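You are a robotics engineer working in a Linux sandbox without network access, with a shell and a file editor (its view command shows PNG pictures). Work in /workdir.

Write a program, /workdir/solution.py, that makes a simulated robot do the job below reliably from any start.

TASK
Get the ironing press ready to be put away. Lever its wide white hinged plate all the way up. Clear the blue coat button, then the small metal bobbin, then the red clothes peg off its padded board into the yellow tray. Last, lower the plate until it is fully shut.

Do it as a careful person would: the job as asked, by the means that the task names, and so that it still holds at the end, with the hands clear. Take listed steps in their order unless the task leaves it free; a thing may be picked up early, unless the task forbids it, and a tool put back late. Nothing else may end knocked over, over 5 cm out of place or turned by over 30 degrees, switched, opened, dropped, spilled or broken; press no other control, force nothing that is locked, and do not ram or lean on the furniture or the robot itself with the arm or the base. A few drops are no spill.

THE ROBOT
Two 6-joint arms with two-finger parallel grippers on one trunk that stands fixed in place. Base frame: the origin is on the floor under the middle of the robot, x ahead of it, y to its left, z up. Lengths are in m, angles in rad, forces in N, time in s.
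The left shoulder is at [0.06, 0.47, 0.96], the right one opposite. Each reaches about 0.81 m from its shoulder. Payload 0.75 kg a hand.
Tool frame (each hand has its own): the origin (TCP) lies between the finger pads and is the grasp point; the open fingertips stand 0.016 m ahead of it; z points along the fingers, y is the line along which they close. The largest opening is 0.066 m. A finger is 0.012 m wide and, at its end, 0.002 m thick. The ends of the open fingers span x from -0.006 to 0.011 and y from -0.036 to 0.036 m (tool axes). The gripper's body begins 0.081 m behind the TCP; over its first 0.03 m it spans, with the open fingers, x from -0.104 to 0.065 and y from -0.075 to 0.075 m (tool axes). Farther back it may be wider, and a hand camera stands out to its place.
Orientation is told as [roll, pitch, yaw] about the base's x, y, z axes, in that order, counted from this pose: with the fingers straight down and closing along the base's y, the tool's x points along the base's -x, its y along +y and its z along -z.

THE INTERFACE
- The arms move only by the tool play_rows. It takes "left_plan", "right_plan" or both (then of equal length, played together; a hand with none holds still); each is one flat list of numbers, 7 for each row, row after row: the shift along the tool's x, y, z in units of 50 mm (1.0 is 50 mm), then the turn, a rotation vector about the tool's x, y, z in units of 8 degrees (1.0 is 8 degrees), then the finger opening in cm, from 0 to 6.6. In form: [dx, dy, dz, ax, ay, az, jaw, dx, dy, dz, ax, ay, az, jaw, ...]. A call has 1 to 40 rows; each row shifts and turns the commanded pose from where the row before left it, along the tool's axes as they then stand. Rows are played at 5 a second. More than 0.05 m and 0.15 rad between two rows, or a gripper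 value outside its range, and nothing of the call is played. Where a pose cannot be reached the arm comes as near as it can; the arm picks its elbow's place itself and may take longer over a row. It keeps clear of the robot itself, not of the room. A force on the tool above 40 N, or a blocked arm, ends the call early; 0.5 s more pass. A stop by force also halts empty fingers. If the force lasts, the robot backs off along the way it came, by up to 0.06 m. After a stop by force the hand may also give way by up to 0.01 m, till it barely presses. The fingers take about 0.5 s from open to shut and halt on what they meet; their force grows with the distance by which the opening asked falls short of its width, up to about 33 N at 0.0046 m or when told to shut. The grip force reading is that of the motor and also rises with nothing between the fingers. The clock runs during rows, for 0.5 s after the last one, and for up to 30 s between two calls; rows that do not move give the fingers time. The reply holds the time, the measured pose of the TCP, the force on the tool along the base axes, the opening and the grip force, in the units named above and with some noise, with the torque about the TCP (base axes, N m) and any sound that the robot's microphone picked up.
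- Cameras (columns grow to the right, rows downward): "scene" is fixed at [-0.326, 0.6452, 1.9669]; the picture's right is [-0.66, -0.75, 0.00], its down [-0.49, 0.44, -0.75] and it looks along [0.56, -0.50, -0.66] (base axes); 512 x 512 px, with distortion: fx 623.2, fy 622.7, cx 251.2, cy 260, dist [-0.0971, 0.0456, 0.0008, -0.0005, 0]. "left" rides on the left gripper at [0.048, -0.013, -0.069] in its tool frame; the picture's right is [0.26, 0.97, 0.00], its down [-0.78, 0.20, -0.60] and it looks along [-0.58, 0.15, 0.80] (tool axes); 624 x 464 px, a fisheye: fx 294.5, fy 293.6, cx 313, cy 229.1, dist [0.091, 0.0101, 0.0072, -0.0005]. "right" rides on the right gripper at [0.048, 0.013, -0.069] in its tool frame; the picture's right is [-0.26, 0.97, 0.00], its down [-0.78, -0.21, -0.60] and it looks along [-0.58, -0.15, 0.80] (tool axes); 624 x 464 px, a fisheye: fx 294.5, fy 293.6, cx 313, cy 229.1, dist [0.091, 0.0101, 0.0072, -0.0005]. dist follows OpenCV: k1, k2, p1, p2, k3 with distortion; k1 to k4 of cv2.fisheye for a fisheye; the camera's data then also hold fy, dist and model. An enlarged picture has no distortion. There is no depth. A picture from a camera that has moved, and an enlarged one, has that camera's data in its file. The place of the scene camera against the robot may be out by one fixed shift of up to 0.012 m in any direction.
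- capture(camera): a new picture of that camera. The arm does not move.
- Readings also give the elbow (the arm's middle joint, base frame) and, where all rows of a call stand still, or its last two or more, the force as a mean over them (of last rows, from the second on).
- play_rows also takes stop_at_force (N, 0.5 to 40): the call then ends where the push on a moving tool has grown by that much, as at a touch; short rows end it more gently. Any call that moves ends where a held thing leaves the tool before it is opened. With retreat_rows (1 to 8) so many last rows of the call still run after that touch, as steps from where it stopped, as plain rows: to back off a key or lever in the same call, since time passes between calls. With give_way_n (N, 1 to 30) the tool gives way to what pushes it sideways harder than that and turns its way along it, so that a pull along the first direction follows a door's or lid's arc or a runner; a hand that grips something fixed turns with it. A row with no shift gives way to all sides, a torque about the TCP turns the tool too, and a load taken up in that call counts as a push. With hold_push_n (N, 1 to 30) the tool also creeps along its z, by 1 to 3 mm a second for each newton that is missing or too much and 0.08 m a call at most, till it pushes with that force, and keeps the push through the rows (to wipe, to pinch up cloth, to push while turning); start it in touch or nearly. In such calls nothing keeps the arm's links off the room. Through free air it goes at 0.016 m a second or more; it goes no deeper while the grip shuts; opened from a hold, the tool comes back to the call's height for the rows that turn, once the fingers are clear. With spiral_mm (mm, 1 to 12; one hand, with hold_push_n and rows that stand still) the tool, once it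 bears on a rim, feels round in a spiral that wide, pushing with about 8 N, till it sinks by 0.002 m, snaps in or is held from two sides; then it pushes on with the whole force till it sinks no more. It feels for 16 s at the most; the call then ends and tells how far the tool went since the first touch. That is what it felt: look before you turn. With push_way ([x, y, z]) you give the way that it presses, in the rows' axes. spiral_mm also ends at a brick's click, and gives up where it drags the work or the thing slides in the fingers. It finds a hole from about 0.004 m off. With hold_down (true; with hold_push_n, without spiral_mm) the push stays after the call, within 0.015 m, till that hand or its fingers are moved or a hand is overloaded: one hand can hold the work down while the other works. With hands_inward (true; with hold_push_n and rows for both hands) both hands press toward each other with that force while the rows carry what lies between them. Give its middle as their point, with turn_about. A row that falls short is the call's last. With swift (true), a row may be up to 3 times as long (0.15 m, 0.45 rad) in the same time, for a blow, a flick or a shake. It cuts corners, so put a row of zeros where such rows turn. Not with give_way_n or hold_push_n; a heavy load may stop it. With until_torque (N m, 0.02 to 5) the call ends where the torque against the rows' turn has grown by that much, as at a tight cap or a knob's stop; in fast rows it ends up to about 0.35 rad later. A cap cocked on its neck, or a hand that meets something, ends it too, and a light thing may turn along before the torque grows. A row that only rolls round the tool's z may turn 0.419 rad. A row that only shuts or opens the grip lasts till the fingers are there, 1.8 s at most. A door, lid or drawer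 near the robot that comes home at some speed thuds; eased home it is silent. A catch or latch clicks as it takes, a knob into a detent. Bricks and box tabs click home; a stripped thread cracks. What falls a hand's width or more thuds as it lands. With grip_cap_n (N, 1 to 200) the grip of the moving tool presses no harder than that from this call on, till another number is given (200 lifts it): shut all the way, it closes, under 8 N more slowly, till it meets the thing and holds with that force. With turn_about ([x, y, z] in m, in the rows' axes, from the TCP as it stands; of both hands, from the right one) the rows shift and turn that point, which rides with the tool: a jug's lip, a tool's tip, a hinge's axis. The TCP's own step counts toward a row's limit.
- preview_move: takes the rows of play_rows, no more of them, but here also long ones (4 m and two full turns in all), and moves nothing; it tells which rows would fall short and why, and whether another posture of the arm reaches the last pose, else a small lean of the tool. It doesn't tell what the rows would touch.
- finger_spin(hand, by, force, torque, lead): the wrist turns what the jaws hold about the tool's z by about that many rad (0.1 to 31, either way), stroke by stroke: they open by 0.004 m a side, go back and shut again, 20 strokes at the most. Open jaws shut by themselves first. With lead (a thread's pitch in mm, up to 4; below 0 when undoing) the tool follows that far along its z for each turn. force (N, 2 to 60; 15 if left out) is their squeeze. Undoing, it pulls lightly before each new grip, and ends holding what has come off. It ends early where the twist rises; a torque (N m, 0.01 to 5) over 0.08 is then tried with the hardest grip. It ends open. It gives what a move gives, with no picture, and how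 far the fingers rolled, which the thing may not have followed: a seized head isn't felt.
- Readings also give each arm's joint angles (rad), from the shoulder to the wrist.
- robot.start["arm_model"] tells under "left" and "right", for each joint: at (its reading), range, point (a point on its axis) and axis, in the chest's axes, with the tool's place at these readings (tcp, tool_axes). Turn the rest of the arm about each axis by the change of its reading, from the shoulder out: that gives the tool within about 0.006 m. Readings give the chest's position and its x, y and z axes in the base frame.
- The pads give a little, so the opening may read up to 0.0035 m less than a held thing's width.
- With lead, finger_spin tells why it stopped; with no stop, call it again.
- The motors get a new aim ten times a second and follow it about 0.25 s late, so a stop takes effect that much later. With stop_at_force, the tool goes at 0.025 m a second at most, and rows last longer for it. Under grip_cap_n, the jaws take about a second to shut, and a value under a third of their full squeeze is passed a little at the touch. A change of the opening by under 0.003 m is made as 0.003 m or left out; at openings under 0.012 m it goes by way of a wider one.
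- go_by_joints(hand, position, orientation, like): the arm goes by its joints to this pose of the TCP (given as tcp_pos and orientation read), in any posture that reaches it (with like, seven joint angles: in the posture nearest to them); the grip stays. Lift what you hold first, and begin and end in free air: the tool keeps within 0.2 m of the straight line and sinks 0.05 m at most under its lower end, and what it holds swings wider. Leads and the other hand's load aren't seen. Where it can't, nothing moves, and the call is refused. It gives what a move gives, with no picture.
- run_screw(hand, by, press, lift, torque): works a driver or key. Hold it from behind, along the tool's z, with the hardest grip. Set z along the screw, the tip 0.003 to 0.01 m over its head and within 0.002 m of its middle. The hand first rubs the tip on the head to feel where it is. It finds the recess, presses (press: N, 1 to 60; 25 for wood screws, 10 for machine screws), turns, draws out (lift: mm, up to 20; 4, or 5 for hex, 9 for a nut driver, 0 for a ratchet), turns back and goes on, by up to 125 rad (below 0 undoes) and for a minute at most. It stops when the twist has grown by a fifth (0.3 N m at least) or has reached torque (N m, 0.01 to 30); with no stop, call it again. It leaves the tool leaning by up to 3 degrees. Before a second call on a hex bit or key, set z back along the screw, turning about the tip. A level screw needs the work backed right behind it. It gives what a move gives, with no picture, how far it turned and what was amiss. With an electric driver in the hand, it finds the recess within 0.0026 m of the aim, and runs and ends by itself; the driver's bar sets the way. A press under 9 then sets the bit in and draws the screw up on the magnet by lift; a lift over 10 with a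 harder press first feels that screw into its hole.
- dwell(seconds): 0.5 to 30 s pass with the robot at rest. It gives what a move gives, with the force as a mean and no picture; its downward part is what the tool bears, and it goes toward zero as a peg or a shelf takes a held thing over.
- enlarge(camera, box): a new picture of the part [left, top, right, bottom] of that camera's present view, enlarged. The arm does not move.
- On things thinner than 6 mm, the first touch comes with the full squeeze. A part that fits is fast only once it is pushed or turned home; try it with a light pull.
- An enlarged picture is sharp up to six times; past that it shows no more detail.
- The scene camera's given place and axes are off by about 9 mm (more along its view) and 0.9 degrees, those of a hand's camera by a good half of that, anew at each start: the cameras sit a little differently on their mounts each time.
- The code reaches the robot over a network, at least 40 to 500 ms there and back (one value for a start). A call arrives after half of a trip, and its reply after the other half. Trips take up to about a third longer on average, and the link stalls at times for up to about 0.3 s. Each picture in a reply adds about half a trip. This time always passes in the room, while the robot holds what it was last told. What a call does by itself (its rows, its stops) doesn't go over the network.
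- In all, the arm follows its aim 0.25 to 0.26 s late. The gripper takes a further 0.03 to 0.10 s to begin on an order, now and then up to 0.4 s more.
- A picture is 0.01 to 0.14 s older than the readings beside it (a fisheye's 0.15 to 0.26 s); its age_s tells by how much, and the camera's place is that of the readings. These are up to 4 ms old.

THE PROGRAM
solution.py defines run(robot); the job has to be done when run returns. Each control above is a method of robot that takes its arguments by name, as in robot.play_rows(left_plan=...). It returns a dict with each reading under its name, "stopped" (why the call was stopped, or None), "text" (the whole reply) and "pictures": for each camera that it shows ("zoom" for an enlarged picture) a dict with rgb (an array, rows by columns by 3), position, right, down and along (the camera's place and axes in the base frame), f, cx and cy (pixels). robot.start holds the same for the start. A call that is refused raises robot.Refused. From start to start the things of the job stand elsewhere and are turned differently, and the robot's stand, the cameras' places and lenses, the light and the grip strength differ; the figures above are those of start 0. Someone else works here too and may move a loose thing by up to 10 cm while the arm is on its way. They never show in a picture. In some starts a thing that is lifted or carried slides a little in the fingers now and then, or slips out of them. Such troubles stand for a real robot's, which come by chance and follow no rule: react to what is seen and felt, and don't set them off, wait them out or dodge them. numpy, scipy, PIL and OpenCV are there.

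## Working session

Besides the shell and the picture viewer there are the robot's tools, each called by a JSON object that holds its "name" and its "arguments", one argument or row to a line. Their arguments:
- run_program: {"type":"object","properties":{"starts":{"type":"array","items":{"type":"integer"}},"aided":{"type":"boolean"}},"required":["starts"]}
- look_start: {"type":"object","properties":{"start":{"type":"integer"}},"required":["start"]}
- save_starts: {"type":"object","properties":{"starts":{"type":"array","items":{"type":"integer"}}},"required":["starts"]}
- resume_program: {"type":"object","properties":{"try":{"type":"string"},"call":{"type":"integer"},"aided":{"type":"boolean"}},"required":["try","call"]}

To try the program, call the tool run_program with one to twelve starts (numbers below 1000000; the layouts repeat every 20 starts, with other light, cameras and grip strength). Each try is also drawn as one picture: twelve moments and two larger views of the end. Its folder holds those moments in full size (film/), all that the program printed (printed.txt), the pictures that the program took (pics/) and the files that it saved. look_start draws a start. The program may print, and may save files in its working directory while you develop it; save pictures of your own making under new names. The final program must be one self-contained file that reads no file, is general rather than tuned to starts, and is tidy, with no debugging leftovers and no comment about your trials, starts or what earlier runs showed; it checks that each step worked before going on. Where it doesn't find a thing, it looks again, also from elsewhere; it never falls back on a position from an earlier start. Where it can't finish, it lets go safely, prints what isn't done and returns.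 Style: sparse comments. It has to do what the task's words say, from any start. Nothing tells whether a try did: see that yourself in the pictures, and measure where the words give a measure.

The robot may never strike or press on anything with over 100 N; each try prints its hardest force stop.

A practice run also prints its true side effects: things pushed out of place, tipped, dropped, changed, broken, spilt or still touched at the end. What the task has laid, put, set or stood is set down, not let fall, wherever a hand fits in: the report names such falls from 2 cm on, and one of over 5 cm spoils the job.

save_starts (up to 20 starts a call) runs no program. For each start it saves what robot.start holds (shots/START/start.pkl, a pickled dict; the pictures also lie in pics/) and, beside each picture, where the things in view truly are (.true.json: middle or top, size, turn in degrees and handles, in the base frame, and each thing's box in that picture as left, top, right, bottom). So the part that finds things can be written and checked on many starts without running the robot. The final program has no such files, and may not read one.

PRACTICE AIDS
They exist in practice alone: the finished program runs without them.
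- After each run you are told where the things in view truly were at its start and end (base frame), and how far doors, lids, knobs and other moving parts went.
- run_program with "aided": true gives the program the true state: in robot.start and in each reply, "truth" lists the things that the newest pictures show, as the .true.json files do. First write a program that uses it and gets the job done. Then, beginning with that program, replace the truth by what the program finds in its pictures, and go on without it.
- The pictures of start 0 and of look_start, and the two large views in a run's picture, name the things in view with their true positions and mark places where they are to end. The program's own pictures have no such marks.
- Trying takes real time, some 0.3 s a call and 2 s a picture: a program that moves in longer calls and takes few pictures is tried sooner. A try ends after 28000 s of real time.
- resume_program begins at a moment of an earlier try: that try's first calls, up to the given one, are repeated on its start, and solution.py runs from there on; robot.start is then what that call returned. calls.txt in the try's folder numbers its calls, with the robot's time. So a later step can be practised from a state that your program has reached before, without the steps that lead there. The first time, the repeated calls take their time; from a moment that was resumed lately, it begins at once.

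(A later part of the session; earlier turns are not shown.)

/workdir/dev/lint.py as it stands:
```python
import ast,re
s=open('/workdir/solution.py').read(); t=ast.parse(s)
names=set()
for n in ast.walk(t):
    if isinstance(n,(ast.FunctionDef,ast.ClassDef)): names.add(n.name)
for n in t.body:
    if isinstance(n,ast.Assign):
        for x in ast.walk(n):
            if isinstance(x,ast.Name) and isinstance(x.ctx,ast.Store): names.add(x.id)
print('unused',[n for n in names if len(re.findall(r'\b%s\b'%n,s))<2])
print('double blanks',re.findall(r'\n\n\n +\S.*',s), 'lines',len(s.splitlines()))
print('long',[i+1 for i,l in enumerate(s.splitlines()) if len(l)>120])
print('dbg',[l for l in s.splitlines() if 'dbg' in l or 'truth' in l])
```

View /workdir/pics/v.png

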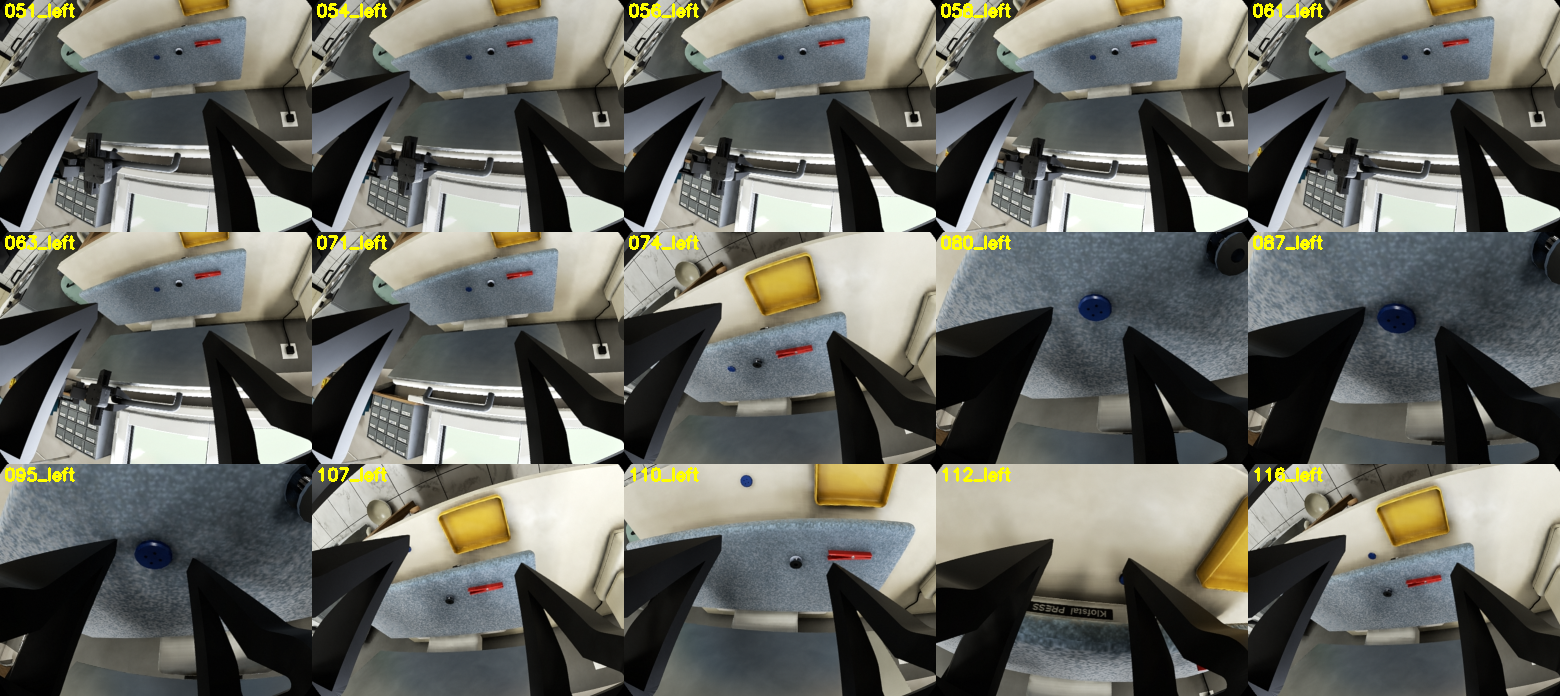

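```bash
cd /workdir; cmp solution.py dev/solution_045.py && echo same; wc -l solution.py; python dev/lint.py
```

```text
same
1451 solution.py
unused ['run']
double blanks [] lines 1451
long []
dbg []
```

```bash
cd /workdir; cat src/c_things.py; ls runs | tail -20
```

```text
def ramp(value, low, high):
    return np.clip((value - low) / (high - low), 0, 1)


def redness(rgb):
    return np.log((rgb[..., 0] + 8) / (rgb[..., 1] + 8))


def looks_blue(rgb, seen, _):
    """Nearer to violet than the board's cloth, which holds under glare too."""
    tint = np.log((rgb[..., 2] + 8) / (rgb[..., 1] + 8))
    return ramp(tint - max(np.median(tint[seen]), 0), 0.1, 0.22) * ramp(blueness(rgb), 0.2, 0.35)


def looks_red(rgb, *_):
    return ramp(redness(rgb), 0.5, 0.9)


def looks_yellow(rgb, *_):
    return ramp(-blueness(rgb), 0.6, 1.0) * (1 - ramp(redness(rgb), 0.4, 0.6))


def looks_metal(rgb, seen, step):
    """Neither blue, red nor yellow, and unlike the surface around it."""
    rgb = cv2.GaussianBlur(rgb, (0, 0), 0.0007 / step)
    filled = np.where(seen[..., None], rgb, np.median(rgb[seen], 0)).astype(np.uint8)
    around = cv2.medianBlur(filled, int(0.03 / step) * 2 + 1).astype(np.float32)
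    unlike = abs(np.log((grey(rgb) + 8) / (grey(around) + 8))) + 2 * abs(blueness(rgb) - blueness(around))
    coloured = np.maximum(looks_blue(rgb, seen, step), looks_red(rgb))
    coloured = cv2.dilate(coloured, np.ones((int(0.004 / step) | 1,) * 2))
    return ramp(unlike, 0.15, 0.55) * (1 - coloured) * (1 - looks_yellow(rgb))


def looks_foreign(rgb, seen, _):
    """Greyer or bluer than the tray."""
    return ramp(blueness(rgb) - np.median(blueness(rgb)[seen]), 0.3, 0.9)


Kind = namedtuple("Kind", "name size round looks least_score")
BUTTON = Kind("blue coat button", np.array([0.022, 0.022, 0.004]), True, looks_blue, 0.35)
BOBBIN = Kind("metal bobbin", np.array([0.021, 0.021, 0.012]), True, looks_metal, 0.45)
PEG = Kind("red clothes peg", np.array([0.074, 0.014, 0.011]), False, looks_red, 0.25)
TRAY = Kind("yellow tray", np.array([0.130, 0.100, 0.022]), False, looks_yellow, 0.4)
LUMP = Kind("lump", np.array([0.012, 0.012, 0.012]), True, looks_foreign, 0.33)
LOOSE = BUTTON, BOBBIN, PEG


class Thing(Frame):
    """A thing's origin is the middle of its foot; x runs along its length."""

    def __init__(self, kind, origin, yaw, score=1.0):
        super().__init__(origin, yaw)
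        self.kind, self.score = kind, score

    def distance(self, points):
        local, size = self.to_local(points), self.kind.size
        if self.kind.round:
            local = np.stack([np.hypot(local[..., 0], local[..., 1]), 0 * local[..., 1], local[..., 2]], -1)
        return box_distance(local, size * [-0.5, -0.5, 0], size * [0.5, 0.5, 1])

    def outline(self):
        """Points around the thing's foot and top."""
        size = self.kind.size
        if self.kind.round:
            ring = rot(np.outer(np.arange(8) * np.pi / 4, Z)) @ X
        else:
            ring = level_grid(np.linspace(-1, 1, 7), [-1, 1]).reshape(-1, 3)
        return self.to_base(np.vstack([ring * size / 2, ring * size / 2 + size * Z]))


def template(kind, yaw, step):
    """Weights that sum to one on a thing's top view and to minus one on a rim around it."""
    rim = 0.008 + 0.05 * kind.size[0]
    reach = np.arange(int((np.hypot(*kind.size[:2]) / 2 + rim) / step) + 1) * step
    across = np.r_[-reach[:0:-1], reach]
    away = Thing(kind, np.zeros(3), yaw).distance(level_grid(across, across, kind.size[2] / 2))
    inside, around = away <= 0, (away > 0) & (away < rim)
    return (inside / inside.sum() - around / around.sum()).astype(np.float32)


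def likely_yaws(evidence):
    outlines = cv2.findContours((evidence.T > 0).astype(np.uint8), cv2.RETR_EXTERNAL, cv2.CHAIN_APPROX_SIMPLE)[0]
    outlines = sorted(outlines, key=cv2.contourArea, reverse=True)[:3]
    large = [o for o in outlines if cv2.contourArea(o) > 0.2 * cv2.contourArea(outlines[0])]
    return [cv2.minAreaRect(o)[2] * DEG - turn for o in large for turn in (0, np.pi / 2)]


def locate(view, kind, centre, reach, surface, others=(), yaws=None):
    """Find a thing on the level of centre, apart from the others; surface tells which points of that level count."""
    step = max(0.0005, reach / 200, kind.size[1] / 80)
    across = np.arange(-reach - kind.size[0], reach + kind.size[0], step)
    grid = level_grid(across, across) + centre
    eye, free, layers = view.camera()[0], view.free(), []
    for height in (0.0015, kind.size[2] - 0.0015):
        points = grid + height * Z
        pixels = view.project(points)
        behind = eye + (points - eye) * (eye[2] - centre[2]) / max(eye[2] - centre[2] - height, 1e-3)
        seen = (sample(free, pixels) > 0.99) & surface(behind, eye)
        if not seen.any():
            return None
        layers.append(((kind.looks(sample(view.rgb, pixels), seen, step) - 0.5) * seen).astype(np.float32))
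    best, near = None, (abs(grid - centre) <= reach).all(-1)
    for other in others:
        near &= other.distance(grid) > 0.004
    for yaw in [0.0] if kind.round else yaws or likely_yaws(layers[1]):
        scores = cv2.filter2D(np.min(layers, 0), -1, template(kind, yaw, step), borderType=cv2.BORDER_CONSTANT) * near
        peak = np.unravel_index(scores.argmax(), scores.shape)
        if scores[peak] > (best.score if best else kind.least_score):
            best = Thing(kind, grid[peak], yaw, scores[peak])
    return best


042_start78
042_start81
042_start87
044_start33
044_start67
044_start78
044_start81
044_start87
045_start88
045_start89
045_start90
045_start91
045_start92
045_start93
045_start94
045_start95
045_start96
045_start97
045_start98
045_start99
```

```bash
cd /workdir; cat src/g_clear.py
```

```text
CARRY_HEIGHT, LOW_LANE = 0.028, LEVELS[IN_TRAY] + 0.041
NEAR_EDGE, OFF_EDGE = 0.02 - BOARD_X, -0.055 - BOARD_X
LEANS = np.arange(0, 53, 4) * DEG
# Hand, place in the press's frame, heading and lean.
VIEWPOINTS = (("left", (-0.26, 0.22, 0.16), -35, 10), ("left", (-0.20, 0.10, 0.14), -20, 15),
              ("left", (-0.22, 0.28, 0.14), -55, 10), ("left", (-0.34, 0.28, 0.16), -45, 0),
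              ("right", (-0.24, -0.15, 0.16), 35, 10))


def is_sure(thing):
    return thing.score > thing.kind.least_score + 0.18


def shunning(failed, choices):
    """Raise the cost of the stances that are like one that has failed, and drop those that keep failing."""
    def alike(a, b):
        return np.linalg.norm(a.point - b.point) < 0.015 and np.cos(a.heading - b.heading) > np.cos(18 * DEG)
    counts = [sum(alike(stance, other) for other in failed) for stance, _ in choices]
    return [(stance, cost + 1.2 * count) for (stance, cost), count in zip(choices, counts) if count < 4]


def gape(kind):
    return kind.size[1] + (0.022 if kind.round else 0.032)


class Clearer:
    """Moves loose things from the open press into the tray."""

    def __init__(self, arms, press):
        self.arms, self.press, self.scene = {arm.hand: arm for arm in arms}, press, Scene(press)
        self.stowed = set()

    def make_way(self, arm):
        for other in self.arms.values():
            if other is not arm and other.side * other.pose[0][1] < 0.33:
                other.go((np.array([0.28, other.side * 0.4, 1.16]), leaning(-other.side * 20 * DEG, 10 * DEG)))

    def look(self, arm):
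        view = arm.view()
        arm.calibrate(view, self.press)
        return view

    def views(self):
        """Pictures of the board and the tray, each from another place."""
        for hand, place, heading, lean in VIEWPOINTS:
            arm = self.arms[hand]
            self.make_way(arm)
            arm.jaw = OPEN
            arm.go((self.press.to_base(place), leaning(self.press.yaw + heading * DEG, lean * DEG)))
            view = self.look(arm)
            print('   view', place, fit_error.n)  #dbg
            self.scene.search_tray(view)
            if self.scene.tray:
                yield view
        if not self.scene.tray:
            raise Trouble("the tray was not found")

    def find(self, kind):
        """Look where the thing should be, then elsewhere; note on the way where the others lie."""
        scene, strays, tumbled, found = self.scene, [], None, None
        for view in self.views():
            known = scene.things.get(kind.name)
            for other in LOOSE:
                thing = scene.search(view, other, IN_TRAY if other.name in self.stowed else BOARD)
                thing = thing and scene.search_near(view, thing, 0.01)
                self.tell(other, thing)  #dbg
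                if thing:
                    scene.things[other.name] = thing
            if scene.things.get(kind.name) is not known:
                return scene.things[kind.name]
            for thing in filter(None, [scene.search(view, kind, place) for place in LEVELS]):
                self.tell(kind, thing)  #dbg
                if is_sure(thing) or any(s.distance(thing.origin) < 0.005 for s in strays):
                    found = max(found or thing, thing, key=lambda t: t.score)
                strays.append(thing)
            if found and kind.name not in self.stowed:
                break
            tumbled = tumbled or scene.search_tumbled(view, kind)
        return found or tumbled

    def tell(self, kind, thing):  #dbg
        truth = self.arms['left'].robot.truth; name = {BUTTON.name: 'coat button', BOBBIN.name: 'empty bobbin', PEG.name: 'clothes peg'}[kind.name]  #dbg
        true = (np.array(truth[name]['centre']) - truth['ironing press plate']['pivot'] + HINGE) * 1000 if name in truth else []  #dbg
        print('     ', kind.name, thing and self.press.to_local(thing.origin) * 1000, thing and '%.2f %s yaw %.0f' % (thing.score, self.scene.place_at(thing.origin), thing.yaw / DEG), 'true', true)  #dbg
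  #dbg
    def pick_stance(self, arm, thing, failed):
        ahead = arm.heading_to(thing.origin)
        if thing.kind.round:
            headings = [(ahead + turn, 0.0) for turn in np.arange(-90, 91, 15) * DEG]
        else:
            headings = [(thing.yaw + end + skew * DEG, 0.15 * abs(skew))
                        for end in (0, np.pi) for skew in range(-30, 31, 10)]
        choices = [(Stance(thing.origin, heading, lean), cost + 2 * abs(lean - 12 * DEG) + 1 - np.cos(heading - ahead))
                   for heading, cost in headings for lean in LEANS]
        place = self.scene.place_at(thing.origin)
        return self.scene.best_stance(arm, thing.kind, place, gape(thing.kind), shunning(failed, choices))

    def set_down_stance(self, arm, kind, held, place, failed):
        """Round things go to the tray's far corners, which leaves the near side to the long one."""
        if place == IN_TRAY:
            spots = level_grid([-0.034, -0.025, -0.012, 0, 0.012, 0.025, 0.034], [-0.019, -0.011, 0, 0.011, 0.019])
            spots = spots.reshape(-1, 3)
            away = spots @ self.scene.tray.axes.T @ self.press.axes[:, 0]
            costs = 3 - 50 * np.abs(spots)[:, 0] - 70 * away if kind.round else 0 * away
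            spots = self.scene.tray.to_base(spots)
        else:
            spots = self.press.to_base([[x, y, 0] for x in (-0.10, -0.06) for y in (-0.04, 0, 0.04, 0.08, 0.12)])
            costs = np.zeros(len(spots))
        spots[:, 2] = self.scene.level(place)
        ahead = arm.heading_to(spots.mean(0))
        choices = [(Stance(spot, ahead + turn, lean),
                    cost + 80 * kind.size[0] * abs(lean - held.lean) + (1 - np.cos(turn)) / 2)
                   for spot, cost in zip(spots, costs) for turn in np.arange(-75, 76, 15) * DEG for lean in LEANS[::2]
                   if abs(lean - held.lean) < 33 * DEG]
        load = Thing(kind, np.zeros(3), 0.0).outline() @ leaning(0, held.lean) + bite(held.lean)
        return self.scene.best_stance(arm, kind, place, kind.size[1] + 0.004, shunning(failed, choices), load)

    def is_low(self, pose):
        x, _, z = self.press.to_local(pose[0])
        return x < -BOARD_X and z < 0

    def raised(self, pose, height):
        """The pose with its tips at least this high above the board, drawn back where the plate is in the way."""
        tip = self.press.to_local(pose[0] + pose[1] @ [TIP_NEAR, 0, TIP_Z])
        above = shifted(pose, Z * max(height - tip[2], 0))
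        lack = max(min(self.scene.headroom(pose), 0.025) - self.scene.headroom(above), 0)
        return shifted(above, -self.press.axes[:, 0] * lack / np.sin(self.press.angle))

    def drawn_back(self, pose, x):
        return shifted(pose, self.press.axes[:, 0] * min(x - self.press.to_local(pose[0])[0], 0))

    def way_out(self, pose):
        """Poses that lead from a thing's place into free air, clear of the plate and of the board's edge."""
        if self.is_low(pose):
            hover = self.raised(pose, LOW_LANE)
            back = self.drawn_back(hover, OFF_EDGE)
            return hover, back, self.raised(shifted(back, 0.04 * pose[1][:, 0]), 2 * CARRY_HEIGHT)
        hover = self.raised(pose, CARRY_HEIGHT)
        return hover, shifted(self.drawn_back(hover, NEAR_EDGE), 0.03 * Z)

    def pick(self, arm, thing, stance, least_width):
        """Come down around the thing, centre on it and pinch it; return the stance, or None if that failed."""
        kind, scene, level = thing.kind, self.scene, thing.origin[2]
        self.make_way(arm)
        arm.jaw = gape(kind)
        if not arm.go(*self.way_out(standing(stance))[::-1], within=0.004):
            return None
        hover, hover_angles = self.look(arm), arm.angles
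        print('   hover', fit_error.n, np.round(arm.angles, 2).tolist())  #dbg
        skew, miss = stance.heading - thing.yaw, np.zeros(3)
        thing = scene.search_near(hover, thing, 0.02)
        self.tell(kind, thing)  #dbg
        for leeway in (1, 1, 1.5, 2):
            if thing is None:
                return None
            turn = 0.0 if kind.round else (thing.yaw + skew - stance.heading + np.pi / 2) % np.pi - np.pi / 2
            stance = Stance(thing.origin, stance.heading + turn * (abs(turn) > 4 * DEG), stance.lean)
            if abs(turn) > 25 * DEG or not arm.touch_down(shifted(standing(stance), -miss), level, 0.009):
                return None
            arm.feel(Z, level - arm.lowest_tip(), 0.0005)
            hover.error = arm.effect(hover_angles) @ arm.bias
            close, thing = (scene.search_near(view, thing, 0.02) for view in (arm.view(), hover))
            self.tell(kind, close)  #dbg
            if close and (is_sure(close) or thing is None or np.linalg.norm(close.origin - thing.origin) < 0.006):
                thing = close
            self.tell(kind, thing)  #dbg
            if thing:
                tcp, axes = arm.pose
                landed = np.r_[(tcp + axes @ bite(stance.lean))[:2], level]
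                along, across, _ = (thing.origin - landed) @ rot(Z * stance.heading)
                print('   landed: along %.1f across %.1f' % (along * 1000, across * 1000), 'miss', (landed - stance.point) * 1000)  #dbg
                if abs(along) < leeway * (0.0022 if kind.round else 0.004) and abs(across) < leeway * 0.003:
                    arm.set_jaw(0.0, grip_cap_n=18)
                    print('   width', arm.width)  #dbg
                    return stance if least_width < arm.width < kind.size[1] + 0.008 else None
                miss += 0.5 * (landed - stance.point)
        return None

    def step_down(self, arm, held, stance):
        """Poses that lead off the board's front edge and down, turning part of the way to a stance."""
        turn = (stance.heading - held.heading + np.pi) % (2 * np.pi) - np.pi
        for share, height in ((0.3, CARRY_HEIGHT), (0.6, LOW_LANE)):
            point = self.press.to_base([OFF_EDGE, self.press.to_local(held.point)[1], height])
            poses = {lean: standing(Stance(point, held.heading + share * turn, lean)) for lean in LEANS[::-1]}
            yield poses[min(poses, key=lambda lean: self.scene.strain(arm, poses[lean]) + abs(lean - stance.lean))]

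    def carry(self, arm, held, stance):
        """Bring the held thing over a stance, close above the board and then close above the tray's rim."""
        out, into = self.way_out(arm.pose), self.way_out(standing(stance))[::-1]
        if self.scene.place_at(stance.point) == BOARD:
            way = *out, *into
        elif self.is_low(arm.pose):
            way = *out[:2], into[-1]
        else:
            way = out[0], self.drawn_back(out[0], NEAR_EDGE), *self.step_down(arm, held, stance), into[-1]
        return arm.go(*way, step=0.02)

    def over_tray(self, arm, thing):
        """Whether the floor around the held thing is yellow."""
        view = arm.view()
        ring = thing.origin + 0.017 * rot(np.outer(np.arange(0, 2 * np.pi, 0.1), Z)) @ X
        sight = ring + np.linspace(0, 0.2, 6)[:, None, None] * (view.camera()[0] - ring)
        bare = np.min([other.distance(sight) for other in (thing, *self.scene.things.values())], (0, 1)) > 0.003
        pixels = view.project(ring)
        yellow = looks_yellow(sample(view.rgb, pixels))[bare & (sample(view.free(), pixels) > 0.99)]
        print('   yellow %.2f of %d' % (yellow.sum() / max(len(yellow), 1), len(yellow)))  #dbg
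        return yellow.sum() >= 0.4 * len(yellow)

    def deliver(self, arm, kind, held):
        """Set the held thing down in the tray, or else on the board; tell whether it went into the tray."""
        scene, failed = self.scene, []
        scene.things.pop(kind.name, None)
        arm.go(shifted(arm.pose, 0.006 * Z), self.way_out(standing(held))[0], step=0.012)
        for attempt in range(8):
            if arm.empty:
                print("The %s slipped out of the fingers." % kind.name)
                return False
            place, stance = IN_TRAY, attempt < 6 and self.set_down_stance(arm, kind, held, IN_TRAY, failed)
            if not stance:
                place, stance = BOARD, self.set_down_stance(arm, kind, held, BOARD, failed)
            if not stance:
                place, stance = scene.place_at(held.point), held
            print('   set down', place, self.press.to_local(stance.point) * 1000, scene.tray.to_local(stance.point)[:2] * 1000, '%.0f %.0f %.1f' % (stance.heading / DEG, stance.lean / DEG, scene.cost), arm.width)  #dbg
            if not self.carry(arm, held, stance) or (place == IN_TRAY and scene.follow_tray(self.look(arm))):
                continue
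            landed = not arm.empty and arm.touch_down(standing(stance), stance.point[2], 0.005 + 0.002 * attempt)
            print('   down', landed, arm.width, np.round(arm.angles, 2).tolist())  #dbg
            thing = Thing(kind, stance.point, stance.heading)
            if landed and not arm.empty and (place != IN_TRAY or self.over_tray(arm, thing)):
                self.release(arm, kind)
                scene.things[kind.name] = thing
                return place == IN_TRAY
            failed.append(stance)
        return False

    def release(self, arm, kind):
        arm.push([arm.pose], [-2 * Z])
        arm.set_jaw(max(arm.width, kind.size[1]) + 0.007)
        arm.go(shifted(arm.pose, 0.008 * Z), step=0.008)

    def move(self, arm, thing, stance, least_width):
        """Pick a thing and deliver it; tell whether that worked. What is still held after a failure is put back."""
        held = None
        try:
            held = self.pick(arm, thing, stance, least_width)
            return held and self.deliver(arm, thing.kind, held)
        finally:
            if held and arm.jaw == 0.0 and not arm.empty:
                self.carry(arm, held, held)
                arm.touch_down(standing(held), held.point[2], np.inf)
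            if arm.jaw == 0.0:
                self.release(arm, thing.kind)
            arm.go(*self.way_out(arm.pose), step=0.02)

    def stow(self, kind):
        """Bring one thing into the tray, and see that it lies there."""
        failed = []
        for attempt in itertools.count():
            thing = self.find(kind)
            if thing is None and kind.name not in self.stowed:
                raise Trouble("the %s was not found" % kind.name)
            if thing is None or self.scene.place_at(thing.origin) == IN_TRAY:
                if kind.name not in self.stowed:
                    print("The %s fell into the tray." % kind.name)
                    self.scene.things[kind.name] = thing
                    self.stowed.add(kind.name)
                return
            if attempt == 10:
                raise Trouble("the %s could not be moved" % kind.name)
            self.stowed.discard(kind.name)
            for arm in self.arms.values():
                stance = self.pick_stance(arm, thing, failed)
                if stance:
                    break
            else:
                raise Trouble("the %s lies out of reach" % kind.name)
            print(kind.name, arm.hand, '%.0f %.0f %.1f' % (stance.heading / DEG, stance.lean / DEG, self.scene.cost))  #dbg
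            if self.move(arm, thing, stance, (0.7 if attempt < 3 else 0.3) * kind.size[1]):
                self.stowed.add(kind.name)
            else:
                failed.append(stance)

    def confirm(self):
        """Before the plate comes down, see that the earlier things still lie in the tray."""
        for kind in LOOSE[:-1]:
            self.stow(kind)
```

```bash
cd /workdir; cat src/e_scene.py; ls runs/045_start90 runs/045_start90/pics | head -60; cat runs/045_start90/printed.txt; cat dev/replay.py
```

```text
BOARD, IN_TRAY, TABLE = "on the board", "in the tray", "on the table"
LEVELS = {BOARD: 0.0, IN_TRAY: TABLE_Z + 0.004, TABLE: TABLE_Z}
TRAY_WALL, TABLE_FRONT = 0.004, -0.25

Stance = namedtuple("Stance", "point heading lean")

HAND_BODY = np.vstack([block([-0.025, -0.075, -0.115], [0.025, 0.075, -0.081], 0.025),
                       block([-0.112, -0.023, -0.14], [-0.04, 0.023, -0.094], 0.025),
                       block([0.04, -0.025, -0.10], [0.065, 0.025, -0.081], 0.025),
                       block([0.04, -0.02, -0.08], [0.052, 0.02, -0.068], 0.025),
                       block([-0.04, -0.04, -0.25], [0.04, 0.04, -0.115], 0.04)])


def finger_points(opening):
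    finger = np.vstack([line(FINGER_HULL[a], FINGER_HULL[b], 14) for a, b in ((0, 5), (1, 3), (2, 4), (1, 6))])
    return np.vstack([(finger + Y * opening / 2) * [1, side, 1] for side in (-1, 1)])


def bite(lean):
    """In the tool frame: the point of a surface whose thing the leaning fingertips pinch best."""
    ahead = 0.005 * max(1 - lean / (45 * DEG), 0)
    return np.array([TIP_NEAR - ahead * np.cos(lean), 0, TIP_Z + ahead * np.sin(lean)])


def standing(stance):
    axes = leaning(stance.heading, stance.lean)
    return stance.point - axes @ bite(stance.lean), axes


def anywhere(points, eye):
    return True


class Scene:
    """What is known of the press, the tray and the loose things."""

    def __init__(self, press):
        self.press, self.tray, self.things = press, None, {}

    def level(self, place):
        return self.press.origin[2] + LEVELS[place]

    def place_at(self, point):
        return min(LEVELS, key=lambda place: abs(self.level(place) - point[2]))

    def surface(self, place, margin=0.0):
        def shows(points, eye):
            local = self.press.to_local(points)
            if place == BOARD:
                inside = (abs(local[..., :2]) < [BOARD_X - 0.004 + margin, BOARD_Y - 0.004 + margin]).all(-1)
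                return inside & ~hidden_by_plate(self.press, eye, points)
            beyond = (abs(self.tray.to_local(points)[..., :2]) - TRAY.size[:2] / 2).max(-1) if self.tray else 1.0
            if place == IN_TRAY:
                return beyond < margin
            return (TABLE_FRONT < local[..., 0]) & (local[..., 0] < -BOARD_X + margin) & (beyond > 0.005)
        return shows

    def lookalikes(self, kind):
        """Under glare the other things can pass for metal."""
        return [thing for thing in self.things.values() if kind is BOBBIN and thing.kind is not BOBBIN]

    def search(self, view, kind, place):
        if place == IN_TRAY:
            centre, reach = self.tray.origin, 0.09
        else:
            centre, reach = self.press.to_base([0 if place == BOARD else -0.25, 0.05, 0]), 0.35
        centre = np.r_[centre[:2], self.level(place)]
        return locate(view, kind, centre, reach, self.surface(place), self.lookalikes(kind))

    def search_near(self, view, thing, reach):
        surface = self.surface(self.place_at(thing.origin), 0.008)
        return locate(view, thing.kind, thing.origin, reach, surface, self.lookalikes(thing.kind))

    def search_tumbled(self, view, kind):
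        """A thing that has come to lie on its edge in the tray shows only as a lump among the others."""
        centre = np.r_[self.tray.origin[:2], self.level(IN_TRAY)]
        others = [thing for thing in self.things.values() if thing.kind is not kind]
        lump = locate(view, LUMP, centre, 0.09, self.surface(IN_TRAY), others)
        return lump and Thing(kind, lump.origin, 0.0, lump.score)

    def search_tray(self, view):
        """Update the tray's pose, if the view shows enough of it."""
        centre = self.press.to_base([-0.25, 0.1, TABLE_Z])
        tray = locate(view, TRAY, centre, 0.35, anywhere)
        tray = tray and locate(view, TRAY, tray.origin, 0.03, anywhere)
        if tray is None:
            return
        rim = tray.to_base(block(TRAY.size * [-0.5, -0.5, 1], TRAY.size * [0.5, 0.5, 1], 0.01))
        seen = np.mean(sample(view.free(), view.project(rim)) > 0.99)
        print('      tray', self.press.to_local(tray.origin) * 1000, '%.1f deg score %.2f seen %.2f' % (tray.yaw / DEG, tray.score, seen))  #dbg
        if seen > 0.65:
            self.move_tray(tray)

    def move_tray(self, tray):
        """What lies in the tray moves with it."""
        if self.tray:
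            turn = (tray.yaw - self.tray.yaw + np.pi / 2) % np.pi - np.pi / 2
            tray = Thing(TRAY, tray.origin, self.tray.yaw + turn)
            for name, thing in self.things.items():
                if self.place_at(thing.origin) == IN_TRAY:
                    origin = tray.to_base(self.tray.to_local(thing.origin))
                    self.things[name] = Thing(thing.kind, origin, thing.yaw + turn)
        self.tray = tray

    def follow_tray(self, view):
        """Tell whether a close view of a part of the tray fits another place clearly better, and note that place."""
        known, tray = (locate(view, TRAY._replace(least_score=-1), self.tray.origin, reach, anywhere,
                              yaws=[self.tray.yaw]) for reach in (0.011, 0.12))
        print('      tray there?', tray and (tray.origin - self.tray.origin) * 1000, tray and '%.2f' % tray.score, known and '%.2f' % known.score)  #dbg
        moved = known and tray and tray.score > max(known.score + 0.06, 0.25)
        if moved:
            self.move_tray(tray)
        return moved

    def room(self, points, floor=None, skip=None):
        """How far these points stay from everything but one surface and one thing."""
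        local, plate = self.press.to_local(points), self.press.to_plate(points, self.press.angle)
        gaps = [box_distance(plate, PLATE_LOW, PLATE_HIGH),
                box_distance(plate, BAR - [0.01, BAR_HALF + 0.01, 0.01], BAR + [0.05, BAR_HALF + 0.01, 0.01]),
                box_distance(local, [BOARD_X, -BOARD_Y, TABLE_Z], HINGE + [0.05, BOARD_Y, 0.03])]
        if floor != BOARD:
            gaps.append(box_distance(local, [-BOARD_X, -BOARD_Y, TABLE_Z], [BOARD_X, BOARD_Y, 0]))
        if floor is None:
            gaps.append(local[..., 2] - TABLE_Z)
        in_tray = self.tray.to_local(points)
        from_wall = abs((abs(in_tray[..., :2]) - TRAY.size[:2] / 2).max(-1) + TRAY_WALL / 2) - TRAY_WALL / 2
        gaps.append(np.maximum(from_wall, in_tray[..., 2] - TRAY.size[2]))
        gaps += [thing.distance(points) for name, thing in self.things.items() if name != skip]
        return np.min(gaps)

    def headroom(self, pose):
        body = self.press.to_plate(pose[0] + HAND_BODY @ pose[1].T, self.press.angle)
        return box_distance(body, np.r_[BAR[0] - 0.01, PLATE_LOW[1:]], PLATE_HIGH).min()

    def best_stance(self, arm, kind, place, opening, choices, load=None):
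        """Of (stance, cost) choices, the one that suits the arm and leaves the most room; None if none will do."""
        fingers, ranked = finger_points(opening), []
        for stance, cost in choices:
            tcp, axes = standing(stance)
            body = self.room(tcp + HAND_BODY @ axes.T, None, kind.name)
            tips = self.room(tcp + fingers @ axes.T, place, kind.name)
            held = 1.0 if load is None else self.room(tcp + load @ axes.T, place, kind.name)
            if body > 0.003 and min(tips, held) > -0.003:
                lack = np.maximum([0.03 - body, 0.014 - body, 0.006 - tips, 0.014 - held], 0)
                ranked.append((cost + lack @ [30, 150, 400, 300], stance))
        best = (np.inf, None)
        for cost, stance in sorted(ranked, key=lambda choice: choice[0]):
            if cost >= best[0]:
                break
            cost += self.strain(arm, standing(stance))
            if cost < best[0]:
                best = cost, stance
        self.cost = best[0]  #dbg
        return best[1]

    def strain(self, arm, pose):
        """The cost of the arm's posture: high near a joint's end, a straight elbow or wrist, or the plate."""
        if np.linalg.norm(arm.to_wrist(pose)) > arm.joints.reach:
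            return np.inf
        angles, miss = arm.joints.solve(pose, np.array([-arm.heading_to(pose[0]), 0.4, 1.5, 0, 1.0, 0]))
        spare = np.min(abs(angles[:, None] - arm.joints.range))
        forearm = self.room(line(*arm.joints.chain(angles)[1][[2, 4]], 6))
        elbow, wrist = angles[2], angles[4]
        if miss > 0.0005 or spare < 0.06 or elbow < 0.4 or wrist < 0.15 or forearm < 0.055:
            return np.inf
        return 10 * (max(0.9 - elbow, 0) + max(0.45 - wrist, 0) + max(0.2 - spare, 0)) + 0.5 * abs(angles[3])


runs/045_start90:
calls.txt
film
film.png
pics
printed.txt
solution.py

runs/045_start90/pics:
000_left.json
000_left.png
000_right.json
000_right.png
000_scene.json
000_scene.png
002_left.json
002_left.png
005_right.json
005_right.png
008_right.json
008_right.png
015_left.json
015_left.png
028_left.json
028_left.png
030_left.json
030_left.png
032_left.json
032_left.png
040_left.json
040_left.png
049_left.json
049_left.png
051_left.json
051_left.png
054_left.json
054_left.png
056_left.json
056_left.png
058_left.json
058_left.png
061_left.json
061_left.png
063_left.json
063_left.png
071_left.json
071_left.png
074_left.json
074_left.png
080_left.json
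080_left.png
087_left.json
087_left.png
095_left.json
095_left.png
107_left.json
107_left.png
110_left.json
110_left.png
112_left.json
The blue coat button slipped out of the fingers.
Stopped because the blue coat button was not found. Not done: put the blue coat button into the tray; put the metal bobbin into the tray; put the red clothes peg into the tray; shut the plate.
"""replay.py RUN: re-run the run's own solution.py on its recorded replies; cache every locate call and the arm/press state."""
import sys, glob, pickle, os, builtins, copy, numpy as np
def replay(run):
    fn='/workdir/dev/rp_%s.pkl'%run
    if os.path.exists(fn): return pickle.load(open(fn,'rb'))
    d='/workdir/runs/'+run; recs=[pickle.load(open(f,'rb')) for f in sorted(glob.glob(d+'/rec*.pkl'))]
    src=open(d+'/solution.py').read().split('import pickle, time')[0]; g={'print':lambda *a,**k:None,'__name__':'m'}; exec(src,g)
    out=dict(views={},state={},finds=[])
    class R:
        Refused=RuntimeError
        def __init__(s): s.start=recs[0][2]; s.n=0; s.truth={t['name']:t for t in s.start.get('truth',[])}
        def __getattr__(s,name):
            def call(**kw):
                out['state'][s.n]={a.hand:dict(bias=a.bias.copy(),pose=a.pose,angles=a.angles,mount=a.mount,error=a.error) for a in arms}
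                s.n+=1; n,k,r=recs[s.n]; assert n==name,(s.n,n,name); s.truth.update({t['name']:t for t in r.get('truth',[])}); return r
            return call
    r=R(); arms=[]; A=g['Arm']; init=A.__init__; view=A.view; views={}; loc=g['locate']; S=g['Scene']; si=S.__init__; scenes=[]
    def i2(s,*a): init(s,*a); arms.append(s)
    def v2(s,picture=None):
        v=view(s,picture); v.n=r.n if picture is None else s.hand; v.hand=s.hand; v.truth=dict(r.truth); views[v.n]=v; return v
    def s2(s,*a): si(s,*a); scenes.append(s)
    def l2(v,kind,centre,reach,*surface,**kw):
        t=loc(v,kind,centre,reach,*surface,**kw); out['finds'].append((v.n,kind.name,centre,reach,t and (t.origin,t.yaw,t.score))); return t
    A.__init__=i2; A.view=v2; g['locate']=l2; S.__init__=s2
    try: g['run'](r)
    except Exception as e: print('replay ended',r.n,repr(e)[:100])
    out['views']={k:dict(hand=v.hand,pose=v.pose,opening=v.opening,mount=v.mount,error=v.error,truth=v.truth) for k,v in views.items()}
    if scenes: out['press']=(scenes[0].press.origin,scenes[0].press.yaw)
    pickle.dump(out,open(fn,'wb')); return out
def views(run):
    from data import load, Press, DEG
    o=replay(run); V=load(run)
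    for k,c in o['views'].items():
        if k in V: V[k].mount,V[k].error,V[k].truth=c['mount'],c['error'],c['truth']
    return V,Press(*o['press'],60*DEG),o
```

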